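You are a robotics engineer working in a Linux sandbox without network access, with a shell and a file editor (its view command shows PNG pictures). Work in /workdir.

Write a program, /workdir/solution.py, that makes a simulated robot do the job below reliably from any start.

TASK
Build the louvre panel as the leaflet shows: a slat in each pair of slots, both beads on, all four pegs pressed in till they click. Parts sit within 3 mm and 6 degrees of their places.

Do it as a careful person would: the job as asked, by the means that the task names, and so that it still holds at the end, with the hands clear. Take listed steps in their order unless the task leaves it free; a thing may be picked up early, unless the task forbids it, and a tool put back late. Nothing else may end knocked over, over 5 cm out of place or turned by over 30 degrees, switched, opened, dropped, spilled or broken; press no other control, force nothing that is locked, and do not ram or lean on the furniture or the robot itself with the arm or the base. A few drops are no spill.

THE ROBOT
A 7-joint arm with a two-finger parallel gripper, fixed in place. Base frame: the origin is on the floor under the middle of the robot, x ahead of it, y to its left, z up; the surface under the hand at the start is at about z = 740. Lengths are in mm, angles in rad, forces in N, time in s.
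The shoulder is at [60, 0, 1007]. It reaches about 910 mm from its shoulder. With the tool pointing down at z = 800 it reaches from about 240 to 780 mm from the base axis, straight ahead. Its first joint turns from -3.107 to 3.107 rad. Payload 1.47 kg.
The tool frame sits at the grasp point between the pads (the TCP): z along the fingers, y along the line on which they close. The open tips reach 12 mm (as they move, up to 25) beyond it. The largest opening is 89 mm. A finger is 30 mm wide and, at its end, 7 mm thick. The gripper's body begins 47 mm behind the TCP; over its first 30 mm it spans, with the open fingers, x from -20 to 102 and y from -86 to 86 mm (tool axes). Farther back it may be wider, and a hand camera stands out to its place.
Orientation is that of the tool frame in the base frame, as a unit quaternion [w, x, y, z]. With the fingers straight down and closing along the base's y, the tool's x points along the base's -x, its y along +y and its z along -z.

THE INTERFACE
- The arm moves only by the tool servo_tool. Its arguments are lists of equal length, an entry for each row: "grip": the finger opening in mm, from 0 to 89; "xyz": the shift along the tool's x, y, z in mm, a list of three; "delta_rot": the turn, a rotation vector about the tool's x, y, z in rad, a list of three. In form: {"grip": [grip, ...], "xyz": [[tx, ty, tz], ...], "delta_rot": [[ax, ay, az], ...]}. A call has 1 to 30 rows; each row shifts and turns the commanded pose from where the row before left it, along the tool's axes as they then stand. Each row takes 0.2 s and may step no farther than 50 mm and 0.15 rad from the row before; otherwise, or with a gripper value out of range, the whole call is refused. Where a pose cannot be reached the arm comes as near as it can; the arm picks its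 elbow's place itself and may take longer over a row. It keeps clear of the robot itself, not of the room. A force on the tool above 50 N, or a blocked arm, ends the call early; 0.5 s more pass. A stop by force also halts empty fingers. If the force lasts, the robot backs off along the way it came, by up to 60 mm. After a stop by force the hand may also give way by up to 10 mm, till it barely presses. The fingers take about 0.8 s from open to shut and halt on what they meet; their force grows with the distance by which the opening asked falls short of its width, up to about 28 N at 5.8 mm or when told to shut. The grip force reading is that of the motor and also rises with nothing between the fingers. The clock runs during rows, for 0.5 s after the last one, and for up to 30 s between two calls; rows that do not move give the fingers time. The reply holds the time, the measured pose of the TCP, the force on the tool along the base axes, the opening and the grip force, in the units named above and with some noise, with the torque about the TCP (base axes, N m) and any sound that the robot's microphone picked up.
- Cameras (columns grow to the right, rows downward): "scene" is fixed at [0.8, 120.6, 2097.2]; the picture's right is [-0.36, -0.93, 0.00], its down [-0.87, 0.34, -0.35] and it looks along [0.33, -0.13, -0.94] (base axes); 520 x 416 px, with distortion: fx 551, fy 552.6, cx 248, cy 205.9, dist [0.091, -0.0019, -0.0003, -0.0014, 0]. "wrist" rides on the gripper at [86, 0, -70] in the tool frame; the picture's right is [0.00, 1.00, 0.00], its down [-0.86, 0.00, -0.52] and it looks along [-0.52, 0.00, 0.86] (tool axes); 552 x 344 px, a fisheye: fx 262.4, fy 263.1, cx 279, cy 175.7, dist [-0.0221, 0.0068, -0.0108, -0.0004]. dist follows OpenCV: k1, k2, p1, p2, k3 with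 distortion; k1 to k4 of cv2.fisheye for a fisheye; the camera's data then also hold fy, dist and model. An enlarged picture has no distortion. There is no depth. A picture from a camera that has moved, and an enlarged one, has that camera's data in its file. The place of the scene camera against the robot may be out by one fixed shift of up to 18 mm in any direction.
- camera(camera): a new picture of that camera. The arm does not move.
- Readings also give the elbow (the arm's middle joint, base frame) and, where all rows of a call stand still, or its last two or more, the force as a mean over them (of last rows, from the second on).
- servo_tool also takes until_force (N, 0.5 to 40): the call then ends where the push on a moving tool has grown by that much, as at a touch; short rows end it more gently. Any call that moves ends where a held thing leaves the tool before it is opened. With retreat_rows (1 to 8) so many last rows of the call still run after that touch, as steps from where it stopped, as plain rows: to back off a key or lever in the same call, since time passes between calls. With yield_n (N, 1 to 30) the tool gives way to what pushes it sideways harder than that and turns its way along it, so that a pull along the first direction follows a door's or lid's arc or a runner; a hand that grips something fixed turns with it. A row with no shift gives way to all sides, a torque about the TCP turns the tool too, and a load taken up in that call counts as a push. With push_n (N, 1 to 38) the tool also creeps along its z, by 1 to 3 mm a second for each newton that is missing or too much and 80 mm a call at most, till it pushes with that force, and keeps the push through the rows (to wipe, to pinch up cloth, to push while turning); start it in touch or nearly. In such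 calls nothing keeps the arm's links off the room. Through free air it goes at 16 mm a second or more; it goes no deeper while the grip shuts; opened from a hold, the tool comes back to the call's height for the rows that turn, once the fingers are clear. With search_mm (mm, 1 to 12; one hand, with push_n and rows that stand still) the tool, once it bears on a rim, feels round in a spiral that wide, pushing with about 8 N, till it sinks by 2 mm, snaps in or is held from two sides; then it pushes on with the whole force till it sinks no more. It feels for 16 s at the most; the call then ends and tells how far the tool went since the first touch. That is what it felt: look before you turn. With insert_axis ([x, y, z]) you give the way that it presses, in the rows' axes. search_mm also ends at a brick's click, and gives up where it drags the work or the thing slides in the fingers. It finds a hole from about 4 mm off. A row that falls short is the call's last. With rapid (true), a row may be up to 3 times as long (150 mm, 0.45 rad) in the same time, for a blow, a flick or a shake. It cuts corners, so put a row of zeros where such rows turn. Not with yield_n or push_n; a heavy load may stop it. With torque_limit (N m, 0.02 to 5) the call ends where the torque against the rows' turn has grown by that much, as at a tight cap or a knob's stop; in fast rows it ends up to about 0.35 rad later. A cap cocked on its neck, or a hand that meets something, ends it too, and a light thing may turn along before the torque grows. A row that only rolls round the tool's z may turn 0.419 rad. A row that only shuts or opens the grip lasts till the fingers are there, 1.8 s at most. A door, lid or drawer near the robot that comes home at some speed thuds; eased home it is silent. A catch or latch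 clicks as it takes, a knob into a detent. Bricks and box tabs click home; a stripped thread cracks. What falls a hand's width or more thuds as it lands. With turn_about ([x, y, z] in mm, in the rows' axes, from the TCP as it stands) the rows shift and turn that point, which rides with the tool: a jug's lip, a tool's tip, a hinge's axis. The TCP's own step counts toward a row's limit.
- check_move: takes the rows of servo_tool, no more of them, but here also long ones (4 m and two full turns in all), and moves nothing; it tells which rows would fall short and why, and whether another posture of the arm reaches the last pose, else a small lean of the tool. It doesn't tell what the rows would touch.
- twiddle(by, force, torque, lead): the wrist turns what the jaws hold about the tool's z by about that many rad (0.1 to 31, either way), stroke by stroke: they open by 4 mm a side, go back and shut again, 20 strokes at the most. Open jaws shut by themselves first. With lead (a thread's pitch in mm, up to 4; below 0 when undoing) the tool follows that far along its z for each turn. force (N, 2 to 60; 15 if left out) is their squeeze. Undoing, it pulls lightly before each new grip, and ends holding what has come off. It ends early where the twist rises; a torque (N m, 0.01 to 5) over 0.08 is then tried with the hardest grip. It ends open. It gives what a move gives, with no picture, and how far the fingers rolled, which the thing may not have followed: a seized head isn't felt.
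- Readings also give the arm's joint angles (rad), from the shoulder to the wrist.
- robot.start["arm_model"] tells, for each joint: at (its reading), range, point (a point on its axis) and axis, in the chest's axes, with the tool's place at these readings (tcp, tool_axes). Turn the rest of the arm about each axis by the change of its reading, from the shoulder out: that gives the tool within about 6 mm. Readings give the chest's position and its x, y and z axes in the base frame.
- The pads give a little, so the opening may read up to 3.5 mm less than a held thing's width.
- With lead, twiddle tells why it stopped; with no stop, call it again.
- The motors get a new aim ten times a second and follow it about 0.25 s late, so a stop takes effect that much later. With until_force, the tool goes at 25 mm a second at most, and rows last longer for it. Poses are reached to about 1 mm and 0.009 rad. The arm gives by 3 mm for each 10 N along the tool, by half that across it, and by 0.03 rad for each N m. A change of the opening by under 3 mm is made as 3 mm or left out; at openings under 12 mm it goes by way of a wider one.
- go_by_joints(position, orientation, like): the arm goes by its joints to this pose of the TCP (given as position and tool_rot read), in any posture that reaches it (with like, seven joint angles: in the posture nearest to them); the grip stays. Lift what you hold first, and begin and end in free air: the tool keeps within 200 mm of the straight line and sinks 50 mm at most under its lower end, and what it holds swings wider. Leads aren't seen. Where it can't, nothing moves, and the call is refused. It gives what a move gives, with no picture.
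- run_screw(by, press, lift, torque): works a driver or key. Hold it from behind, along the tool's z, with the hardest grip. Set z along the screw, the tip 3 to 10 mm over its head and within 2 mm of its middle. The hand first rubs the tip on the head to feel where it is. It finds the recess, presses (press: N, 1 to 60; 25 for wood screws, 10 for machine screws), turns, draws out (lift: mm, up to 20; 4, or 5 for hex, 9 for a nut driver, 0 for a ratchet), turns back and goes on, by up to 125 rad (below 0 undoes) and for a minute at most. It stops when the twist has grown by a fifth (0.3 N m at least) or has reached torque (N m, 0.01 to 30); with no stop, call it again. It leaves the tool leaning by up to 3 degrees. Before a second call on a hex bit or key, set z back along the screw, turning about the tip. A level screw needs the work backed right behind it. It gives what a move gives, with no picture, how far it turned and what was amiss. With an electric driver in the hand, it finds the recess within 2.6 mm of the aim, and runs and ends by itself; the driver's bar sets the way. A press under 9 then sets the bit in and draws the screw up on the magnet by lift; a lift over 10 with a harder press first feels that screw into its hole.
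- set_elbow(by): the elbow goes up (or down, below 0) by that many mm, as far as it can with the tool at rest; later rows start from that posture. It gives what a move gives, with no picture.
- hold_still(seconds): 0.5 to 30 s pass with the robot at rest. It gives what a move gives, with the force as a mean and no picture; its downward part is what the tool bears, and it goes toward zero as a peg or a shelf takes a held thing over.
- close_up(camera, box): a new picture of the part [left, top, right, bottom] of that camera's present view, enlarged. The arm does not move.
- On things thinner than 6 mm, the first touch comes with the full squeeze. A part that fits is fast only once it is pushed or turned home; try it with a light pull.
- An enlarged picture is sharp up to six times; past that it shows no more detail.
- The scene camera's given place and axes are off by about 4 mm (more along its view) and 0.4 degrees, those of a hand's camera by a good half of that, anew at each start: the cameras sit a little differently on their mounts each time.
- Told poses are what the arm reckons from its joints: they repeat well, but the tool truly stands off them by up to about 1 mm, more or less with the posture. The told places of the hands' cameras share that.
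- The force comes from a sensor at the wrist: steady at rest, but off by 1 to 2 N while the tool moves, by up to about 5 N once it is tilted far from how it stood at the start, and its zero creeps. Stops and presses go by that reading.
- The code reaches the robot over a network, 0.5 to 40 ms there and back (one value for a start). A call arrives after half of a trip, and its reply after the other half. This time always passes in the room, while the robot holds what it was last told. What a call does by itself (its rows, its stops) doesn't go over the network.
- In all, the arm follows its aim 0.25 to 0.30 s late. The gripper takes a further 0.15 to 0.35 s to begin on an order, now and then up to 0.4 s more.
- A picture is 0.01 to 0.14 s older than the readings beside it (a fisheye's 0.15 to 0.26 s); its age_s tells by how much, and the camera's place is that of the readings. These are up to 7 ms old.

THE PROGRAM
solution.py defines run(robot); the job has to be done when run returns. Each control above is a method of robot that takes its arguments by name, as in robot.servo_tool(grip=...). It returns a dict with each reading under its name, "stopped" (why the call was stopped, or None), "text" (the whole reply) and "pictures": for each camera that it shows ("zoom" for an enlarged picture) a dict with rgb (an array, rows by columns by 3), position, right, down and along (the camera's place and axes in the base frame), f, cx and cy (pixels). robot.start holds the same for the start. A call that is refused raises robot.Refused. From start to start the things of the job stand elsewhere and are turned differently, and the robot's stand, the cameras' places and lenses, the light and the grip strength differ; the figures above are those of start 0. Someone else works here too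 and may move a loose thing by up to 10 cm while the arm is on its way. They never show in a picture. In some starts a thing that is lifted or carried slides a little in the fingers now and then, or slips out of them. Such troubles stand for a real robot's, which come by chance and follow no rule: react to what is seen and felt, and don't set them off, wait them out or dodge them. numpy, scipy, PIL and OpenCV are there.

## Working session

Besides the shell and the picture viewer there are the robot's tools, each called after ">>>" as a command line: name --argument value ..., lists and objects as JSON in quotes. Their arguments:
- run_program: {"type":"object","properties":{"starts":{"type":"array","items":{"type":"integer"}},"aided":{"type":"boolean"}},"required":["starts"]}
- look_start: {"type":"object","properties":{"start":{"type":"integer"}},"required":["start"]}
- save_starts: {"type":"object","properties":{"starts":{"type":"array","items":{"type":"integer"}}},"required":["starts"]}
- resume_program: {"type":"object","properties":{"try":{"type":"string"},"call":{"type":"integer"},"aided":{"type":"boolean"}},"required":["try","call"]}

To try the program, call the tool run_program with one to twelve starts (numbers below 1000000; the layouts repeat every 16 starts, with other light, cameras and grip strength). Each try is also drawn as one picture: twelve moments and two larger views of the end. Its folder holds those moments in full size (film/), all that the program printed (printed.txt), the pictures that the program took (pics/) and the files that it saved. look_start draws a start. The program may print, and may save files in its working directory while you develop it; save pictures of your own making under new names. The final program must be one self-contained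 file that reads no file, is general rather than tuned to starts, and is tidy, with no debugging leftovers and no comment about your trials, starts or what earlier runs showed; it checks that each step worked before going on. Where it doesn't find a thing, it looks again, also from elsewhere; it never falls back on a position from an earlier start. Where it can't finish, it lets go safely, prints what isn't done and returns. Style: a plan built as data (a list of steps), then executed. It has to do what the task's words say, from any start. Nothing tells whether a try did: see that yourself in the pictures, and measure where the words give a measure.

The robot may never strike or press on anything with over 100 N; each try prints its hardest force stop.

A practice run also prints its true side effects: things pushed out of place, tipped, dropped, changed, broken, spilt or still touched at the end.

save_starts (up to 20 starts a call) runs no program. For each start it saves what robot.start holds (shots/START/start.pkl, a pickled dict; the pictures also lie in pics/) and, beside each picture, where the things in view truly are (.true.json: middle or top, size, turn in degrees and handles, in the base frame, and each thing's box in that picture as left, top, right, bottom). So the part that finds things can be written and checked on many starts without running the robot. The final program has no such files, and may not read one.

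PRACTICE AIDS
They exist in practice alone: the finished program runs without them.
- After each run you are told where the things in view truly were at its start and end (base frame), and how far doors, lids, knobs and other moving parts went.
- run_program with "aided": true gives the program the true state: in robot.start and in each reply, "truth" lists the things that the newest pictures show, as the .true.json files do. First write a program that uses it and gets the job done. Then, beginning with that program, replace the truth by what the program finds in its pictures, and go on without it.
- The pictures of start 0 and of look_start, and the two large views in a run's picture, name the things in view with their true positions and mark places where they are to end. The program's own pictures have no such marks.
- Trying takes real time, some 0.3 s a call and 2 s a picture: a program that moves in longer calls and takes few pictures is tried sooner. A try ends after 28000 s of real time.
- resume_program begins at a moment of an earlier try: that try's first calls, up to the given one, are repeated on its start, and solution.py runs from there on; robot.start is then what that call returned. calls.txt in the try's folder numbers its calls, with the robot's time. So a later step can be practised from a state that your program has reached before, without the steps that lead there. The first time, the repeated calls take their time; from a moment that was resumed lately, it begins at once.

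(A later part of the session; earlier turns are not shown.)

```bash
cd /workdir && cat src/40_vision.py; cat tmp/t4.py; cat dev/debug.py dev/faults.py dev/ed.py dev/load.py
```

```text
# ------------------------------------------------------------------ vision

def ramp(values, zero, one):
    return np.clip((values - zero) / (one - zero), 0, 1)


class View:
    """One enlarged picture of the wrist camera, with its pose and its colour maps."""

    def __init__(self, picture, eye, opening):
        self.told = told_pose(picture)
        self.camera = self.told @ eye.correction
        self.tool = self.told @ inverse(eye.mount)
        self.f, self.centre = picture["f"], np.array([picture["cx"], picture["cy"]])
        self.rgb = (picture["rgb"] * eye.balance / 255).astype(np.float32)
        self.colours = self.sort_colours()
        self.open = self.beside_hand(opening)

    def sort_colours(self):
        soft = cv2.GaussianBlur(self.rgb, (0, 0), 0.8)
        hue, saturation, value = cv2.split(cv2.cvtColor(soft, cv2.COLOR_RGB2HSV))
        hue = (hue + 60) % 360 - 60
        warmth = (soft[..., 0] + 0.01) / (soft[..., 2] + 0.01)
        pale = ramp(warmth, 0.9, 1.0) * ramp(saturation, 0.36, 0.26) * ramp(value, 0.18, 0.28)
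        return {
            "brightness": self.rgb.max(2),
            "greenness": self.rgb[..., 1] - self.rgb[..., 0],
            "wood": ramp(abs(hue - 37), 14, 10) * ramp(saturation, 0.28, 0.38) * ramp(value, 0.1, 0.16),
            "green": ramp(abs(hue - 155), 40, 28) * ramp(saturation, 0.14, 0.26) * ramp(value, 0.05, 0.1),
            "brown": ramp(abs(hue + 2), 30, 25) * ramp(saturation, 0.18, 0.36) * ramp(value, 0.03, 0.06),
            "pale": cv2.morphologyEx(pale, cv2.MORPH_OPEN, np.ones((3, 3))),
            "table": ramp(abs(hue - 220), 35, 22) * ramp(saturation, 0.05, 0.12)}

    def beside_hand(self, opening):
        """A map of the pixels that the hand does not cover."""
        fingers, body = hand_boxes(opening)
        mask = np.ones(self.rgb.shape[:2], np.float32)
        for ranges in fingers + body[:1]:
            grown = np.array(ranges) + [-0.4, 0.4]
            cv2.fillConvexPoly(mask, self.hull(moved(self.tool, corners(*grown))).astype(np.int32), 0)
        return mask

    def cover(self, solids):
        """Counts what lies behind these solids as out of sight."""
        for solid in solids:
            if moved(inverse(self.camera), solid)[:, 2].min() > 5:
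                cv2.fillConvexPoly(self.open, np.clip(self.hull(solid), -2e4, 2e4).astype(np.int32), 0)

    def pixels(self, points, camera=None):
        local = moved(inverse(self.camera if camera is None else camera), points)
        return self.centre + self.f * local[..., :2] / np.maximum(local[..., 2:], 5)

    def hull(self, points):
        return cv2.convexHull(self.pixels(points).astype(np.float32))

    def grain(self, points):
        """The size of a pixel at these points."""
        return np.maximum(moved(inverse(self.camera), points)[..., 2], 5) / self.f

    @staticmethod
    def read(image, pixels):
        flat = np.clip(pixels, -1e4, 1e4).astype(np.float32).reshape(-1, pixels.shape[-2], 2)
        values = cv2.remap(image, flat, None, cv2.INTER_LINEAR)
        return values.reshape(pixels.shape[:-1] + image.shape[2:])

    def colour_at(self, colour, points):
        """How much of a colour shows at these points; a half where they are out of sight."""
        return 0.5 + self.read((self.colours[colour] - 0.5) * self.open, self.pixels(points))

    def sees(self, points):
        return self.read(self.open, self.pixels(points)) > 0.99


def told_pose(picture):
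    axes = np.column_stack([picture["right"], picture["down"], picture["along"]])
    return pose(picture["position"], Rotation.from_matrix(axes).as_matrix())


def footprint(part, rest, grain):
    """A filter that answers with one where a thing's colour fills its outline and ends there."""
    half = int((part.radius + 14) / grain)
    inside = np.zeros((2 * half + 1, 2 * half + 1), np.uint8)
    for solid in part.solids:
        outline = cv2.convexHull((moved(rest, solid)[:, :2] / grain + half).astype(np.float32))
        cv2.fillConvexPoly(inside, np.round(outline * 16).astype(np.int32), 1, shift=4)
    away = cv2.distanceTransform(1 - inside, cv2.DIST_L2, 3) * grain
    around = (away > 3) & (away < 12)
    return (inside / inside.sum() - around / around.sum()).astype(np.float32)


def unexplained(view, colour, known):
    """A view's map of a colour, but only on the table and beside the known solids."""
    blue = cv2.erode((view.colours["table"] * view.open > 0.8).astype(np.uint8), np.ones((15, 15)))
    mask = np.zeros(blue.shape, np.float32)
    if blue.any():
        top = cv2.convexHull(cv2.findNonZero(blue))
        cv2.fillConvexPoly(mask, top, 1)
        cv2.polylines(mask, [top], True, 1, 11)
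    for solid in known:
        cv2.fillConvexPoly(mask, np.clip(view.hull(solid), -2e4, 2e4).astype(np.int32), 0)
    return view.colours[colour] * mask


def spot(view, part, middle, reach, known=(), grain=2.0):
    """Rough poses where a view may show a part around a point of the table, with scores, the best first."""
    ticks = np.arange(-reach, reach, grain)
    grid = np.stack(np.meshgrid(ticks, ticks, 0.0), -1)[:, :, 0] + middle
    colour = (unexplained(view, part.colour, known) - 0.5) * view.open
    found = []
    for rest in part.rests:
        heights = moved(rest, part.vertices)[:, 2]
        shown = view.read(colour, view.pixels(grid + Z * (0.7 * heights.max() + 0.3 * heights.min())))
        if shown.max() < 0.3:
            continue
        best, best_yaw = np.zeros(shown.shape, np.float32), np.zeros(shown.shape)
        for yaw in part.yaws:
            score = cv2.filter2D(shown, -1, footprint(part, turn(Z, yaw) @ rest, grain),
                                 borderType=cv2.BORDER_CONSTANT)
            best_yaw[score > best] = yaw
            best = np.maximum(best, score)
        for _ in range(10):
            peak = np.unravel_index(best.argmax(), best.shape)
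            if best[peak] < 0.35:
                break
            where = pose(grid[peak]) @ turn(Z, best_yaw[peak]) @ rest
            found.append((float(best[peak]), where))
            outline = cv2.convexHull(((moved(where, part.vertices) - grid[0, 0])[:, :2] / grain).astype(np.int32))
            cv2.fillConvexPoly(best, outline, 0)
            cv2.polylines(best, [outline], True, 0, int(20 / grain))
    return sorted(found, key=lambda entry: -entry[0])


def outline_of(view, part, where):
    """Points of a part on its outline in a view, and the outward normals there."""
    hulls = [view.hull(moved(where, solid)) for solid in part.solids]
    points, normals = [], []
    for index, solid in enumerate(part.solids):
        pixels = view.pixels(moved(where, solid))
        order = cv2.convexHull(pixels.astype(np.float32), returnPoints=False)[:, 0]
        ring = solid[np.r_[order, order[0]]]
        sides = np.diff(pixels[np.r_[order, order[0]]], axis=0)
        lengths = np.linalg.norm(sides, axis=1) * view.grain(moved(where, ring[:-1]))
        along = np.r_[0, np.cumsum(np.minimum(lengths, 12 + lengths / 6))]
        marks = np.arange(0.3, along[-1], 0.6)
        here = np.column_stack([np.interp(marks, along, ring[:, k]) for k in range(3)])
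        outward = unit(sides[np.searchsorted(along, marks) - 1] @ [[0, -1], [1, 0]])
        others = hulls[:index] + hulls[index + 1:]
        bare = [all(cv2.pointPolygonTest(hull, pixel.tolist(), True) < -3 for hull in others)
                for pixel in view.pixels(moved(where, here))]
        points.append(here[bare])
        normals.append(outward[bare])
    return np.vstack(points), np.vstack(normals)


def find_edges(view, part, where, reach):
    """Looks across a part's outline for the places where its colour ends.

    Gives the outline's points, normals and edge pixels, and which of them are in sight and were found.
    """
    points, normals = outline_of(view, part, where)
    pixels, grain = view.pixels(moved(where, points)), view.grain(moved(where, points))
    span = np.clip(reach / grain, 2.5, 60)[:, None]
    offsets = np.arange(-span.max() - 5, span.max() + 5, 0.25)
    across = pixels[:, None] + offsets[:, None] * normals[:, None]
    in_sight = gaussian_filter1d(view.read(view.open, across), 4, axis=1) > 0.98
    fall = -25 * gaussian_filter1d(view.read(view.colours[part.colour], across), 10, axis=1, order=1)
    contrast = np.linalg.norm(gaussian_filter1d(view.read(view.rgb, across), 4, axis=1, order=1), axis=2)
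    nearness = np.clip(1.5 - np.abs(offsets) / span, 0, 1) * (np.abs(offsets) <= span)
    rough = (fall * nearness * in_sight).argmax(1)
    exact = (contrast * (np.abs(offsets - offsets[rough][:, None]) <= 2)).argmax(1)
    rows = np.arange(len(points))
    found = (fall[rows, rough] > 0.3) & in_sight[rows, exact] & (nearness[rows, rough] > 0)
    return points, normals, across[rows, exact], view.sees(moved(where, points)) | found, found


def fit(views, part, guess, axes, slack, reaches=(8, 4, 2, 1)):
    """Fits a part's outline to views. It may shift and turn along the given axes by about the slack.

    Gives the pose, the share of the outline in sight that agrees with it, and the share in sight.
    """
    pivot = pose(guess[:3, 3], axes)
    slack, step = np.array(slack, float), np.zeros(6)

    def placed(step):
        return pivot @ nudge(step * slack) @ inverse(pivot) @ guess

    def misses(step, edges):
        where, parts = placed(step), []
        for view, (points, normals, targets, _, found) in zip(views, edges):
            here = moved(where, points[found])
            parts.append(((view.pixels(here) - targets[found]) * normals[found]).sum(1) * view.grain(here))
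        return np.concatenate(parts)

    for reach in reaches:
        edges = [find_edges(view, part, placed(step), reach) for view in views]
        scale = reach / 4

        def cost(step):
            miss = misses(step, edges) / scale
            return np.r_[np.sign(miss) * np.sqrt(np.log1p(miss ** 2)), step]

        step = least_squares(cost, step, max_nfev=12).x
    grain = np.mean([view.grain(guess[:3, 3]) for view in views])
    agreeing = (np.abs(misses(step, edges)) < 0.45 + 0.7 * grain).sum()
    in_sight = np.concatenate([edge[3] for edge in edges])
    return placed(step), agreeing / max(in_sight.sum(), 20), in_sight.mean()


def find_hole(view, lacking, where, along, across):
    """The middle of a peg hole, which lacks brightness or greenness, near a pose and in its plane; or None."""
    light = view.colours[lacking]
    ticks = [np.arange(-reach - 7, reach + 7.1, 0.25) for reach in (along, across)]
    grid = np.stack(np.meshgrid(*ticks, 0.0), -1)[:, :, 0]
    pixels = view.pixels(moved(where, grid))
    patch, in_sight = np.maximum(view.read(light, pixels), 0), view.read(view.open, pixels)
    xs, ys = np.mgrid[-26:27, -26:27] / 4
    disc, ring = np.hypot(xs, ys) < 3.8, np.abs(np.hypot(xs, ys) - 5.6) < 0.95

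    def mean_over(image, mask):
        return cv2.filter2D(image, -1, (mask / mask.sum()).astype(np.float32))

    around = np.min([mean_over(patch, ring & (a * xs >= 0) & (b * ys >= 0)) for a in (-1, 1) for b in (-1, 1)], 0)
    darkness = (around - mean_over(patch, disc)) / (around + 0.02)
    darkness *= (mean_over(in_sight, ring) > 0.99) & (np.abs(grid[..., :2]) <= (along, across)).all(2)
    if darkness.max() < 0.22:
        return None
    middle = grid[np.unravel_index(darkness.argmax(), darkness.shape)]
    spokes, radii = turned([(0, 1)]), np.arange(2, 6.5, 0.05)
    terms = spokes + Z
    for _ in range(2):
        rays = view.read(light, view.pixels(moved(where, middle + spokes[:, None] * radii[:, None])))
        rim = radii[gaussian_filter1d(rays, 5, axis=1, order=1).argmax(1)]
        circle = least_squares(lambda c: terms @ c - rim, [0, 0, 4], loss="cauchy", f_scale=0.15)
        middle = middle + circle.x * [1, 1, 0]
    if not 3.5 < circle.x[2] < 4.9 or np.median(np.abs(circle.fun)) > 0.25:
        return None
    return moved(where, middle)


def find_stray(views, part, middle, obstacles, reach=170):
    """The pose of a slat or bead that may lie any way and on other things near a point of the table, and a score.

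    Random poses are bred toward one in free space whose face looks even and has an edge all round in every view.
    """
    flat = turn(X, 90 * DEG * (part is SLAT))
    length, width, thickness = moved(flat, part.vertices).max(0)
    sides = corners(np.linspace(-0.85, 0.85, 6), (-1, 1), (0,))
    rim = np.vstack([sides, corners((-1, 1), (-0.5, 0.5), (0,))])
    rim, outward = rim * (length, width, 0), np.trunc(rim)
    extent = reach + length
    grid = np.mgrid[-extent:extent:2, -extent:extent:2, -2:70:2].transpose(1, 2, 3, 0) + middle
    taken = np.zeros(grid.shape[:3], bool)
    for box in obstacles:
        near = box.distance(np.minimum(grid[:, :, -1], (np.inf, np.inf, box.top))) < 40
        taken[near] |= box.distance(grid[near]) < 0
    colours = [view.colours[part.colour] * view.open for view in views]
    shades = [colour * cv2.GaussianBlur(view.colours["brightness"] + 0.2, (0, 0), 0.8)
              for view, colour in zip(views, colours)]

    def scores(tries, margin):
        axes = Rotation.from_euler("xyz", tries[:, 3:]).as_matrix()
        probes = np.vstack([rim + outward * margin * k for k in (1, -1, -3)])
        points = tries[:, None, :3] + probes @ axes.transpose(0, 2, 1)
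        cells = np.clip(np.round((points[:, -len(rim):] - grid[0, 0, 0]) / 2), 0, np.array(taken.shape) - 1)
        total = -2.0 * len(views) * taken[tuple(cells.astype(int).T)].mean(0)
        for view, shade in zip(views, shades):
            facing = np.sign(((view.camera[:3, 3] - tries[:, :3]) * axes[:, :, 2]).sum(1, keepdims=True))
            pixels = view.pixels(points + (facing * (thickness - 1.5) * axes[:, :, 2])[:, None])
            outer, inner, deep = np.split(view.read(shade, pixels), 3, axis=1)
            edge = ramp(abs(inner - outer) - 0.7 * abs(inner - deep), 0.005, 0.08)
            total += (ramp(np.minimum(inner, deep), 0.1, 0.2) * (0.25 + 0.75 * edge)).mean(1)
        return total / len(views)

    coarse = grid[::2, ::2, ::2]
    coloured = np.mean([view.read(colour, view.pixels(coarse)) for view, colour in zip(views, colours)], 0) > 0.6
    seeds = coarse[coloured & ~taken[::2, ::2, ::2] & (np.linalg.norm(coarse - middle, axis=-1) < reach)]
    if not len(seeds):
        return None, 0.0
    random = np.random.default_rng(len(seeds))
    tries = np.column_stack([random.choice(seeds, 100000), random.uniform(-1, 1, (100000, 3)) * (1.6, 0.35, np.pi)])
    tries = tries[np.concatenate([scores(batch, 4.5) for batch in np.split(tries, 10)]).argsort()[-600:]]
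    for margin in np.geomspace(4.5, 1.5, 24):
        spread = margin * np.r_[0.6, 0.6, 0.8, 0.05, 1 / length, 0.8 / length]
        brood = tries[:, None] + spread * random.normal(size=(len(tries), 30, 6)) * np.linspace(0, 1.3, 30)[:, None]
        marks = scores(brood.reshape(-1, 6), margin).reshape(brood.shape[:2])
        best = marks.max(1).argsort()[len(tries) // 8:]
        tries = brood[best, marks[best].argmax(1)]
    where = pose(tries[-1, :3], Rotation.from_euler("xyz", tries[-1, 3:]).as_matrix()) @ flat
    return fit(views, part, where, where[:3, :3], (2, 2, 2, 0.1, 0.03, 0.03), (3, 2, 1))[0], marks.max()


def find_leaflet(views, frame):
    """The pose of the middle of the leaflet's lower edge, y pointing behind it; or None."""
    lean = turn(X, -LEAFLET_LEAN)
    along, up = np.linspace(-200, 200, 11), (30, 80, 130, 180)
    inside = moved(lean, np.vstack([corners(along, (0,), (6, 16)), corners((-203, 203), (0,), up)]))
    outside = np.vstack([corners(along, (-6, -16), (0,)), moved(lean, corners((-222, 222), (0,), up))])
    best, best_score = frame @ shift(z=-REBATE_HEIGHT), 0
    for reach, pitch, yaws in ((560, 14, np.arange(0, 360, 5)), (14, 2, np.arange(-5, 6))):
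        ticks, start = np.arange(-reach, reach + 1, pitch), best
        offsets = corners(ticks, ticks, (0,))[:, None]
        for yaw in yaws:
            where = start @ turn(Z, yaw * DEG)
            score = sum(view.colour_at("pale", moved(where, inside) + offsets).mean(1)
                        - view.colour_at("table", moved(where, inside) + offsets).mean(1)
                        + view.colour_at("table", moved(where, outside) + offsets).mean(1) * 2 - 1
                        for view in views) / 2
            if score.max() > best_score:
                best, best_score = pose(offsets[score.argmax(), 0]) @ where, score.max()
    return best if best_score > 0.5 else None


exec(open('/workdir/dev/load.py').read())
import re; rows=[]
for run in sorted(glob.glob('runs/02[67]*')):
    d=pickle.load(open(run+'/views.pkl','rb')); n=0
    for l in open(run+'/log.txt'):
        if 'stray found' not in l or 'None' in l: continue
        x=[float(a) for a in re.findall(r'-?\d+\.?\d*',l)]; call,score=int(x[0]),x[1]; w=np.array(x[2:]).reshape(4,4); w[:3,:3]=Rotation.from_matrix(w[:3,:3]).as_matrix()
        if score<0.5 or score>0.9 or n>14: continue
        n+=1
        vs=[vat(d,c) for c in (call-6,call-3,call)]
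        part=max((SLAT,BEAD),key=lambda p:sum(v.colour_at(p.colour,Thing(p,w).core()).mean() for v in vs))
        w2,ag,ins=fit(vs,part,w,w[:3,:3],(2,2,2,.1,.03,.03),(3,2,1))
        e=min(np.linalg.norm(w2[:3,3]-t['centre']) for v in vs for t in v.truth if t['name'].endswith(part.name))
        rows.append((e<4,part.name,round(score,2),round(float(ag),2),round(float(e))))
for ok in (True,False):
    for p in('slat','bead'): print(ok,p,sorted(r[2:5-ok] for r in rows if r[0]==ok and r[1]==p))

# ---- dev only
import pickle, traceback, time, os
np.set_printoptions(precision=2, suppress=True, linewidth=200)
_LOG=open('log.txt','w'); _VIEWS=[]; _N=[0]; _TRUTH=[None]
_STATES={}
def _state():
    w=_W[0]; b=w.bench; nm={id(v):k for k,v in globals().items() if isinstance(v,Part)}
    t=lambda x:(nm[id(x.part)],x.where,x.grade,x.sure)
    return dict(eye=(w.eye.mount,w.eye.correction,w.eye.balance,w.eye.count),aim=w.arm.aim,opening=w.arm.opening,table_z=b.table_z,frame=b.frame,leaflet=b.leaflet,
      loose=[t(x) for x in b.loose],fixed=[t(x) for x in b.fixed],built={k:t(x) for k,x in b.built.items()},is_table=np.packbits(b.is_table))
def print(*a):
    if a[0]=='==' and len(a)>1: _STATES[_N[0]]=dict(_state(),step=a[1])
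    _LOG.write(f'[{_N[0]}] '+' '.join(' '.join(str(x).split()) for x in a)+'\n'); _LOG.flush()
class _Spy:
    def __init__(s,robot): s._r=robot; s.start=robot.start; s.Refused=robot.Refused
    def __getattr__(s,name):
        def call(**kw):
            try: r=getattr(s._r,name)(**kw)
            except s.Refused as e: print('  REFUSED',name,e); raise
            _N[0]+=1
            extra={k:v for k,v in r.items() if k not in('text','time_s','position','tool_rot','wrist_force','moment','width','gripper_force','joint angles','elbow',"joints allow a turn about the tool's z of",'chest position','chest axes','truth','pictures','stopped')}
            if name=='close_up': _TRUTH[0]=r.get('truth'); r['pictures']['zoom']['call']=_N[0]; r['pictures']['zoom']['truth']=r.get('truth')
            elif name not in('hold_still','camera') or set(extra)-{'mean force','stops so far'}: print('  .',name[:5],'t',r.get('time_s'),r.get('position'),'F',r.get('wrist_force'),'w',r.get('width'),'touch' if 'until_force' in kw else '',(r['stopped'] or '').replace('the force on the tool changed by as much as was asked','TOUCHED').split('; the commanded')[0][:200],{k:v for k,v in extra.items() if not k.startswith(('stopped in','mean force','stops so far'))} or '')
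            return r
        return call
_vinit=View.__init__
def _vi(s,picture,eye,opening):
    _vinit(s,picture,eye,opening); s.call=picture.get('call'); s.rec=dict(picture=dict(picture,rgb=cv2.imencode('.jpg',picture['rgb'],[cv2.IMWRITE_JPEG_QUALITY,97,cv2.IMWRITE_JPEG_SAMPLING_FACTOR,cv2.IMWRITE_JPEG_SAMPLING_FACTOR_444])[1]),mount=eye.mount,correction=eye.correction,balance=eye.balance,opening=opening,fits=[]); _VIEWS.append(s.rec)
View.__init__=_vi
_measure=measure
def measure(view,part,guess,axes,slack,*a):
    t=_measure(view,part,guess,axes,slack,*a); who=traceback.extract_stack()[-2].name
    view.rec['fits'].append((who,part.name,guess,axes,slack,a,t.where,t.grade))
    if who not in('<listcomp>','take_stock','<genexpr>'):
        d=axes.T@(t.where[:3,3]-guess[:3,3]); rv=axes.T@Rotation.from_matrix(t.where[:3,:3]@guess[:3,:3].T).as_rotvec()/DEG
        tr=[x for x in (view.rec['picture'].get('truth') or []) if x['name'].endswith(part.name)]
        mid=moved(t.where,Z*13*(part is PEG)); e=''
        if tr: x=min(tr,key=lambda x:np.linalg.norm(mid-x['centre'])); e='true-fit %s tilt %s'%((axes.T@(x['centre']-mid)).round(1),x['tilt'])
        print(' measure',who,part.name,'grade %.2f'%t.grade,d,rv,e)
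    return t
_stock=Bench.take_stock
def _ts(s,view,*a):
    t0=time.time(); seen=_stock(s,view,*a)
    print(' stock',view.call,'%.1fs'%(time.time()-t0),[f'{t.part.name}{"" if t.sure else "?"} {t.place.round().astype(int)} {t.grade:.2f}' for t in seen]); return seen
Bench.take_stock=_ts
_ff=Bench.follow_frame
def _ff2(s,view,*a):
    old=s.frame; r=_ff(s,view,*a); d=step_between(old,s.frame)
    print(' follow',d[:2],'%.2f'%(d[5]/DEG),[(i,(moved(inverse(s.frame),h)-FRAME_HOLES[i])[:2].round(1).tolist()) for i,h in r.items()]); return r
Bench.follow_frame=_ff2
_W=[]; _winit=Worker.__init__
def _wi(s,robot): _winit(s,robot); _W.append(s)
Worker.__init__=_wi
_run=run
def run(robot):
    try: _run(_Spy(robot))
    except Exception: _LOG.write(traceback.format_exc())
    finally:
        b=_W[0].bench; print('frame',b.frame is not None and (b.frame[:3,3],heading(b.frame[:,0])/DEG),'cpu',time.process_time())
        pickle.dump(dict(views=_VIEWS,frame=b.frame,leaflet=b.leaflet,states=_STATES),open('views.pkl','wb')); _LOG.close()

_FAULTS={'slat':(1,3),'bead':(1,),'peg':()}; _CNT=collections.Counter(); _swing=Arm.swing; _RNG=[]
def _sw(arm,goal,joints):
    w=_W[0]
    if w.held and any(f.name in('bring',) for f in traceback.extract_stack()):
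        name=w.held.part.name; _CNT[name]+=1
        if not _RNG: _RNG.append(np.random.default_rng(int(abs(w.bench.frame[1,3])*1000)))
        if _CNT[name] in _FAULTS[name]:
            f=_RNG[0].uniform(0.02,1); to=arm.kinematics.forward(arm.joints+f*(joints-arm.joints))[0]
            arm.line(to,step=25); arm.grip(50); print('DROP',name,moved(inverse(w.bench.frame),(to@w.held.where)[:3,3])); arm.grip(0)
    return _swing(arm,goal,joints)
Arm.swing=_sw
PLAN=PLAN[:4]+PLAN[8:10]
def sub(f,a,b):
    s=open(f).read(); assert a in s,(f,a); open(f,'w').write(s.replace(a,b))
def cut(f,a,b,new):
    s=open(f).read(); i=s.index(a); j=s.index(b,i+1) if b else len(s); open(f,'w').write(s[:i]+new+s[j:])
G,P,A,V,B,W,S='src/10_geometry.py src/20_parts.py src/30_arm.py src/40_vision.py src/50_bench.py src/60_worker.py src/70_steps.py'.split()
import glob,pickle,sys,time
for f in sorted(glob.glob('/workdir/src/*.py')): exec(open(f).read())
exec(open('/workdir/dev/viz.py').read())
np.set_printoptions(precision=2,suppress=True,linewidth=200)
PARTS={p.name:p for p in (SLAT,BEAD,PEG,BLOCK,FRAME)}
class _E: pass
def mkview(rec):
    e=_E(); e.mount,e.correction,e.balance=rec['mount'],rec['correction'],rec['balance']
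    p=dict(rec['picture']); p['rgb']=cv2.imdecode(p['rgb'],1)
    v=View(p,e,rec['opening']); v.rec=rec; v.call=p.get('call'); v.truth=p.get('truth'); return v
def load(run):
    d=pickle.load(open(sorted(glob.glob(f'/workdir/runs/{run}*/views.pkl'))[0],'rb')); return d
def vat(d,call): return mkview(min(d['views'][::-1],key=lambda r:abs(r['picture'].get('call')-call)))
def mkbench(s):
    b=Bench(); b.table_z,b.frame,b.leaflet=s['table_z'],s['frame'],s['leaflet']
    def t(x): r=Thing(globals()[x[0]],x[1],x[2]); r.sure=x[3]; return r
    b.loose=[t(x) for x in s['loose']]; b.fixed=[t(x) for x in s['fixed']]; b.built={k:t(x) for k,x in s['built'].items()}
    b.is_table=np.unpackbits(s['is_table'])[:len(b.grid)].astype(bool); return b
def mkworker(s,start):
    st=pickle.load(open(f'/workdir/shots/{start%16}/start.pkl','rb'))
    class R: pass
    r=R(); r.start=st; r.camera=lambda **k: st
    w=Worker(r); w.bench=mkbench(s); w.eye.mount,w.eye.correction=s['eye'][:2]; return w
```

```bash
cd /workdir && sed -i 's/e=min(np.linalg.norm(w2\[:3,3\]-t\[.centre.\]) for v in vs for t in v.truth if t\[.name.\].endswith(part.name))/e=min([np.linalg.norm(w2[:3,3]-t["centre"]) for v in vs for t in (v.truth or []) if t["name"].endswith(part.name)],default=99)/' tmp/t4.py && time python3 tmp/t4.py; cat dev/ev.sh dev/sum.sh dev/lg.sh dev/lint.py; ls runs | tail -20
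```

```text
True slat [(0.64, 0.98), (0.66, 0.86), (0.67, 0.78), (0.71, 0.97), (0.73, 0.84), (0.75, 0.9), (0.76, 0.82), (0.76, 0.97), (0.77, 0.63), (0.77, 0.79), (0.77, 0.82), (0.78, 0.79), (0.78, 0.8), (0.78, 0.8), (0.78, 0.83), (0.78, 0.89), (0.78, 0.93), (0.79, 0.78), (0.79, 0.82), (0.8, 0.79), (0.8, 0.8), (0.82, 0.89), (0.85, 0.94), (0.88, 0.89), (0.89, 0.54), (0.9, 0.88), (0.9, 0.9)]
True bead [(0.63, 0.92), (0.76, 0.95), (0.79, 0.69), (0.82, 0.88), (0.84, 0.96), (0.85, 0.69), (0.85, 0.69), (0.85, 0.84), (0.85, 0.99), (0.86, 0.66)]
False slat [(0.52, 0.15, 38), (0.53, 0.12, 41), (0.53, 0.13, 48), (0.54, 0.09, 65), (0.54, 0.3, 17), (0.54, 0.38, 11), (0.56, 0.32, 11), (0.56, 0.32, 16), (0.56, 0.37, 13), (0.56, 0.41, 26), (0.56, 0.58, 29), (0.57, 0.34, 29), (0.58, 0.24, 24), (0.58, 0.43, 27), (0.58, 0.46, 16), (0.61, 0.13, 19), (0.61, 0.14, 30), (0.61, 0.27, 40), (0.62, 0.43, 36), (0.63, 0.42, 25), (0.63, 0.47, 24), (0.65, 0.26, 21), (0.66, 0.3, 33), (0.72, 0.35, 44), (0.72, 0.39, 28), (0.77, 0.48, 44), (0.85, 0.43, 10), (0.87, 0.41, 14), (0.87, 0.42, 14), (0.87, 0.43, 11), (0.87, 0.43, 14), (0.87, 0.47, 5), (0.87, 0.48, 5), (0.87, 0.49, 5), (0.87, 0.49, 5), (0.87, 0.5, 4), (0.88, 0.42, 14), (0.88, 0.42, 15), (0.88, 0.43, 15), (0.89, 0.43, 14)]
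False bead [(0.58, 0.48, 99), (0.67, 0.73, 99), (0.82, 0.93, 99), (0.85, 0.91, 99), (0.86, 0.98, 99), (0.86, 0.98, 99)]
#!/bin/bash
for r in /workdir/runs/$1*; do echo "$(basename $r)"; grep -e TROUBLE -e Error -e DROP -e drag -e 'stray found' -e '==' $r/log.txt | grep -v "check failed" | sed -E 's/stray found (.{4}).*/found \1/; s/TROUBLE /!/; s/== fit //' | cut -c1-70 | head -${N:-45} | tr '\n' ';'; echo; done
#!/bin/bash
for r in /workdir/runs/$1*; do echo "$(basename $r): $(grep '==' $r/log.txt | tail -1)"; grep -e TROUBLE -e Error -e thud -e 'passed its limit' $r/log.txt | grep -v "check failed" | cut -c1-${W:-130} | head -${N:-7} | sed 's/^/    /'; done
#!/bin/bash
# lg.sh run [from] [to] : condensed log
f=$(LC_ALL=C ls /workdir/runs/$1*/log.txt | head -1)
awk -v a=${2:-0} -v b=${3:-99999} '{n=substr($1,2)+0} (substr($0,1,1)!="[")||(n>=a&&n<=b)' $f | if [ -n "$ALL" ]; then cat; else grep -v -e '\. servo' -e '\. go_by' -e ' stock ' -e 'measure find_again'; fi | grep -v '\. hold_' | sed "s/{'stops so far[^}]*}//" | cut -c1-${W:-200} | head -${N:-70}
import ast, builtins, sys, symtable, importlib.util, re
src=open('solution.py').read()
spec=importlib.util.spec_from_file_location('sol','solution.py'); m=importlib.util.module_from_spec(spec)
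import os; os.makedirs('tmp',exist_ok=True); cwd=os.getcwd(); os.chdir('tmp'); exec(compile(src,'solution.py','exec'),m.__dict__); os.chdir(cwd)
def walk(t):
    for s in t.get_symbols():
        if s.is_global() and s.is_referenced() and s.get_name() not in m.__dict__ and not hasattr(builtins,s.get_name()) and t.get_name()!='top': print('UNDEFINED',s.get_name(),'in',t.get_name())
        if False and s.is_local() and not s.is_referenced() and not s.is_parameter() and s.get_name()!='_' and not any(s.get_name() in c.get_identifiers() for c in allkids(t)): print('unused local',s.get_name(),'in',t.get_name())
    for c in t.get_children(): walk(c)
def allkids(t):
    for c in t.get_children():
        yield c; yield from allkids(c)
walk(symtable.symtable(src,'s','exec'))
tree=ast.parse(src)
attrs={}
for c in tree.body:
    if isinstance(c,ast.ClassDef):
        a=set(dir(m.__dict__[c.name]))
        for n in ast.walk(c):
            if isinstance(n,ast.Attribute) and isinstance(n.ctx,ast.Store) and isinstance(n.value,ast.Name) and n.value.id=='self': a.add(n.attr)
        attrs[c.name]=a
        for n in ast.walk(c):
            if isinstance(n,ast.Attribute) and isinstance(n.value,ast.Name) and n.value.id=='self' and n.attr not in a: print('NO ATTR',c.name,n.attr,n.lineno)
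kinds=dict(worker='Worker',arm='Arm',bench='Bench',eye='Eye',view='View',thing='Thing',grasp='Grasp',part='Part',held='Thing',last_seen='Thing',kinematics='Kinematics')
for n in ast.walk(tree):
    if isinstance(n,ast.Attribute):
        v=n.value; k=v.id if isinstance(v,ast.Name) else v.attr if isinstance(v,ast.Attribute) else None
        if k in kinds and n.attr not in attrs[kinds[k]] and n.attr not in('rec','call'): print('NO ATTR',k,n.attr,n.lineno)
main=src.split('# ---- dev only')[0]
for n in ast.walk(ast.parse(main)):
    if isinstance(n,(ast.FunctionDef,ast.ClassDef)) and len(re.findall(r'\b'+n.name+r'\b',main))<2 and n.name not in('run','__init__'): print('unused def',n.name)
for n in set(re.findall(r'\b[A-Z][A-Z_]{2,}\b',main)):
    if n in m.__dict__ and len(re.findall(r'\b'+n+r'\b',main))<2: print('unused const',n)
for i,l in enumerate(main.split('\n')):
    if len(l)>120: print('long line',i+1,len(l))
024_start16
024_start19
024_start22
024_start26
025_start11
025_start13
025_start14
025_start15
025_start16
025_start18
025_start8
025_start9
026_start10
026_start13
026_start3
026_start7
027_start10
027_start13
027_start3
027_start4
real	0m11.010s
user	0m11.126s
sys	0m0.162s
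```

```bash
cd /workdir && dev/ev.sh 027; dev/ev.sh 026; ls runs/027_start4; ls runs/027_start4/film | head -30
```

```text
027_start10
[1] == find the frame;[23] slat 1;[39] DROP slat [-73.38 -19.8 41.41];[43] !the slat left the fingers;[47] slat 1;[56] found 1.0 ;[79] found 0.89;[88] found 0.96;[151] slat 2;[167] DROP slat [-232.96 2.58 55.24];[170] !the slat left the fingers;[174] slat 2;[183] found 0.58;[192] found 0.95;[215] found 0.89;[224] found 0.99;[254] slat 3;[318] bead 1;[334] DROP bead [12.94 40.78 46.61];[338] !the bead left the fingers;[348] bead 1;[357] found 0.93;[379] found 0.75;[388] found 0.83;[434] bead 2;[445] !the bead is no longer where it was;[457] bead 2;[466] found 0.63;[475] found 0.84;[507] == all done;
027_start13
[1] == find the frame;[23] slat 1;[39] DROP slat [-169.65 -10.9 52.52];[42] !the slat left the fingers;[46] slat 1;[55] found 1.0 ;[64] found 1.0 ;[73] found 0.91;[104] slat 2;[120] DROP slat [-186.16 1.37 53.03];[123] !the slat left the fingers;[127] slat 2;[136] found 0.92;[145] found 0.96;[152] !the fingers missed the slat;[164] found 0.85;[164] drag [80. 0. 0.];[170] dragged [-0.1 0.2 -0.2];[185] found 0.86;[194] found 0.87;[194] drag [43.3 25. 0. ];[199] dragged [ 0. 0. -0.5];[214] found 0.87;[223] found 0.87;[223] drag [43.3 25. 0. ];[228] dragged [-0.2 0.1 -0.4];[243] found 0.87;[252] found 0.87;[252] drag [32.14 38.3 0. ];[257] dragged [-0.1 0.2 -0.2];[272] found 0.89;[281] found 0.88;[281] drag [43.3 25. 0. ];[286] dragged [-0.4 0.2 -0.2];[301] found 0.87;[310] found 0.87;[310] drag [43.3 25. 0. ];[315] dragged [-0.2 0.3 0. ];[330] found 0.86;[339] found 0.87;[339] drag [43.3 25. 0. ];[344] dragged [-0.3 0.6 0. ];[359] found 0.87;[368] found 0.87;[368] drag [43.3 25. 0. ];
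027_start3
[1] == find the frame;[23] slat 1;[39] DROP slat [-136.71 -15.04 50.36];[42] !the slat left the fingers;[51] slat 1;[61] found 1.0 ;[84] found 0.87;[93] found 0.94;[159] slat 2;[175] DROP slat [-143.77 -3.43 50.14];[178] !the slat left the fingers;[182] slat 2;[191] found 0.92;[200] found 0.85;[221] found 0.72;[252] slat 3;[283] bead 1;[292] !the fingers met something over the bead;[304] bead 1;[313] found 0.79;[322] found 0.85;[338] DROP bead [388.8 93.24 44.9 ];[342] !the bead left the fingers;[352] bead 1;[361] found 0.0 ;[370] found 0.58;[379] found 0.85;[388] found 0.85;[397] found 0.84;[406] found 0.67;[415] found 0.81;[444] bead 2;[476] == all done;
027_start4
[1] == find the frame;[23] slat 1;[39] DROP slat [-125.78 -15.95 53.32];[42] !the slat left the fingers;[51] slat 1;[61] found 1.0 ;[84] found 0.60;[93] found 0.55;[104] !the slat is no longer where it was;[110] slat 1;[119] found 0.81;[128] found 0.97;[194] slat 2;[210] DROP slat [-76.8 -13.48 56.46];[213] !the slat left the fingers;[217] slat 2;[226] found 0.74;[235] found 0.72;[244] found 0.61;[289] !the slat cannot be made out in the fingers;[313] slat 2;[332] !the slat cannot be made out in the fingers;[348] slat 2;[367] !the slat cannot be made out in the fingers;[383] slat 2;[402] !the slat cannot be made out in the fingers;
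026_start10
[1] == find the frame;[23] slat 1;[53] slat 2;[69] DROP slat [-54.38 -16.24 59.41];[72] !the slat left the fingers;[81] slat 2;[91] found 0.76;[100] found 0.99;[106] !the fingers missed the slat;[118] found 1.0 ;[183] slat 3;[192] found 0.56;[201] found 0.62;[216] !the slat left the fingers;[220] slat 3;[229] found 0.66;[238] found 1.0 ;[311] !the slat cannot be made out in the fingers;[330] slat 3;[346] DROP slat [-110.05 8.48 43.83];[350] !the slat left the fingers;[354] slat 3;[363] found 0.79;[372] found 1.0 ;[402] !the fingers met something over the slat;[408] slat 3;[417] found 0.99;[426] found 0.95;[432] !the fingers missed the slat;[444] found 1.0 ;[453] found 1.0 ;[561] slat 4;[570] found 0.54;[614] slat 5;[645] !a move fell short;[647] !in recovery a move fell short;[658] slat 5;[667] found 0.56;[676] found 0.65;[706] slat 6;[741] slat 7;[793] !no slat is to be had;[796] slat 7;[805] found 0.52;[814] found 0.52;
026_start13
[1] == find the frame;[23] slat 1;[54] slat 2;[70] DROP slat [-208.78 -0.12 53.67];[73] !the slat left the fingers;[77] slat 2;[86] found 0.63;[95] found 0.76;[104] found 0.55;[135] slat 3;[166] slat 4;[197] slat 5;[213] DROP slat [-259.69 30.11 54.53];[216] !the slat left the fingers;[220] slat 5;[229] found 1.0 ;[309] slat 6;[345] slat 7;[381] bead 1;[393] !the bead is no longer where it was;[405] bead 1;[414] found 0.84;[426] !the bead left the fingers;[438] found 0.81;[454] DROP bead [-205.37 -111.48 42.9 ];[458] !the bead left the fingers;[468] bead 1;[477] found 0.85;[486] found 0.85;[530] bead 2;[561] == all done;
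026_start3
[1] == find the frame;[23] slat 1;[54] slat 2;[70] DROP slat [-226.95 -0.02 54.53];[73] !the slat left the fingers;[77] slat 2;[86] found 0.61;[95] found 0.72;[104] found 0.77;[113] found 0.63;[124] !the slat is no longer where it was;[130] slat 2;[139] found 0.57;[148] found 0.97;[179] !the slat is no longer where it was;[185] slat 2;[194] found 0.76;[205] !the slat is no longer where it was;[211] slat 2;[220] found 0.71;[231] !the slat is no longer where it was;
026_start7
[1] == find the frame;[23] slat 1;[58] slat 2;[75] DROP slat [-229.99 1.28 53.52];[78] !the slat left the fingers;[82] slat 2;[91] found 1.0 ;[100] found 1.0 ;[144] slat 3;[175] slat 4;[208] !the slat left the fingers;[212] slat 4;[221] found 0.56;[230] found 0.65;[261] slat 5;[277] DROP slat [-333.97 23.48 56.66];[280] !the slat left the fingers;[284] slat 5;[293] found 1.0 ;[300] !the slat left the fingers;[310] found 1.0 ;[344] slat 6;[353] found 0.99;[391] slat 7;[401] found 1.0 ;[446] !no slat is to be had;[449] slat 7;[458] found 1.0 ;[467] found 0.77;[476] found 0.77;[485] found 0.77;[494] found 0.57;[503] found 0.65;[545] !no slat is to be had;[548] slat 7;[557] found 1.0 ;[566] found 0.79;[572] !the fingers missed the slat;[584] found 0.78;[590] !the fingers missed the slat;[602] found 0.79;[608] !the fingers missed the slat;[653] !no slat is to be had;[656] slat 7;[665] found 1.0 ;
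calls.txt
film
film.png
log.txt
pics
printed.txt
solution.py
views.pkl
00_0s.png
01_28s.png
02_63s.png
03_86s.png
04_116s.png
05_147s.png
06_206s.png
07_265s.png
08_335s.png
09_426s.png
10_557s.png
11_679s.png
```

```bash
cd /workdir && cat dev/show.py; ALL=1 N=40 W=260 dev/lg.sh 027_start13 145 172; python3 dev/show.py 027_start13 0.6 3 139 142 145 158 161 164
```

```text
# usage: show.py run scale cols call...
exec(open('/workdir/dev/load.py').read())
d=load(sys.argv[1]); ims=[]
for c in sys.argv[4:]:
    cm=c.endswith('c'); v=vat(d,int(c.rstrip('c')))
    if cm: ims.append(cv2.resize(classmap(v),None,fx=float(sys.argv[2]),fy=float(sys.argv[2]))); continue
    im=overlay(v,[(PARTS[f[1]],f[6]) for f in v.rec['fits']],scale=float(sys.argv[2])); cv2.putText(im,c,(3,14),0,.5,(0,255,255)); ims.append(im)
sheet(ims,int(sys.argv[3]))
[145] stock 139 0.6s ['slat [534 387 764] 0.87', 'slat [534 419 764] 0.85', 'slat? [558 451 764] 0.67', 'slat? [519 250 744] 0.51', 'slat? [532 246 764] 0.39', 'slat? [545 381 744] 0.37', 'slat? [508 272 764] 0.32']
[145] stock 142 0.5s ['slat [534 388 764] 0.89', 'slat [534 420 764] 0.88', 'slat? [534 452 764] 0.74', 'slat? [538 245 764] 0.45', 'slat? [530 385 744] 0.38', 'slat? [518 257 744] 0.35', 'slat? [520 272 764] 0.29']
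[145] stock 145 0.6s ['slat [534 388 764] 0.86', 'slat? [537 405 744] 0.43', 'slat? [542 259 744] 0.40', 'slat? [533 247 764] 0.35', 'slat? [538 257 764] 0.32', 'slat? [537 454 744] 0.31']
[145] stray found 0.9673017859458923 [[ -1. 0.01 0.08 539.53] [ 0.08 0.44 0.9 254.2 ] [ -0.03 0.9 -0.44 760.45] [ 0. 0. 0. 1. ]]
[146] . servo t 242.0 [548.9, 225.7, 946.5] F [0.2, 0.1, -0.2] w 68.8   
[147] . go_by t 247.3 [521.4, 287.1, 844.5] F [0.0, -0.2, -0.1] w 68.8   
[148] . servo t 248.3 [521.0, 286.7, 824.0] F [-0.2, 0.0, -0.2] w 68.8   
[149] . servo t 250.6 [521.6, 284.2, 819.6] F [0.0, -0.1, 0.0] w 48.8   
[150] . servo t 253.6 [520.1, 265.4, 780.1] F [-0.1, 0.1, -0.1] w 48.8 touch  
[151] . servo t 255.1 [520.4, 267.2, 782.3] F [0.1, 2.9, 3.6] w 0.0   
[152] . servo t 257.1 [520.2, 267.3, 782.5] F [-0.1, 0.0, 0.0] w 48.8   
[152] TROUBLE the fingers missed the slat
[153] . servo t 258.7 [519.9, 268.1, 788.9] F [-0.1, -0.2, -0.2] w 48.8   
[154] . servo t 260.4 [521.4, 287.3, 828.2] F [-0.6, -0.3, -0.2] w 48.8   
[155] . servo t 261.8 [522.1, 287.1, 828.0] F [-0.1, -0.2, -0.3] w 88.8   
[156] . go_by t 263.2 [521.6, 276.0, 946.4] F [-0.1, -0.1, -0.4] w 88.8   
[159] . go_by t 267.1 [564.9, 267.7, 946.5] F [-0.1, 0.3, -0.1] w 88.8   
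[162] . go_by t 271.0 [548.6, 226.5, 946.4] F [0.0, 0.0, 0.0] w 88.8   
[164] stock 158 0.6s ['slat [534 387 764] 0.88', 'slat [534 419 764] 0.85', 'slat? [567 451 764] 0.56', 'slat? [520 256 744] 0.50', 'slat? [540 235 764] 0.46', 'slat? [547 236 744] 0.41', 'slat? [545 381 744] 0.38', 'slat? [509 271 764] 0.37']
[164] stock 161 0.4s ['slat [534 387 764] 0.89', 'slat [534 420 764] 0.89', 'slat? [534 452 764] 0.77', 'slat? [519 257 744] 0.49', 'slat? [540 233 764] 0.38', 'slat? [520 271 764] 0.38', 'slat? [531 385 744] 0.38']
[164] stock 164 0.5s ['slat [534 388 764] 0.87', 'slat? [520 258 744] 0.45', 'slat? [537 405 744] 0.42', 'slat? [537 233 764] 0.42', 'slat? [518 258 764] 0.38']
[164] stray found 0.8508982062339783 [[ 1. 0.07 -0.07 539.78] [ -0.04 -0.33 -0.94 242.86] [ -0.08 0.94 -0.33 769. ] [ 0. 0. 0. 1. ]]
[164] drag [80. 0. 0.]
[165] . servo t 279.6 [548.5, 226.6, 946.3] F [0.0, 0.2, -0.2] w 0.0   
[166] . go_by t 285.4 [539.5, 242.6, 849.0] F [0.0, -0.1, -0.1] w 0.0   
[167] . servo t 291.6 [540.0, 242.4, 792.7] F [-0.2, 0.0, -0.1] w 0.0 touch  
[168] . servo t 292.3 [539.9, 242.6, 791.2] F [-0.1, 0.1, -0.2] w 0.0   
[169] . servo t 298.9 [629.6, 242.5, 791.0] F [-0.3, 0.3, -0.2] w 0.0 touch  
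[170] . servo t 299.9 [636.2, 242.5, 791.6] F [-0.1, 0.2, -0.2] w 0.0 touch  
[170] dragged [-0.1 0.2 -0.2]
[171] . servo t 301.2 [635.8, 242.3, 797.7] F [-0.1, 0.1, -0.5] w 0.0   
[172] . servo t 303.0 [635.6, 242.3, 841.8] F [-0.2, 0.0, -0.3] w 0.0   
```

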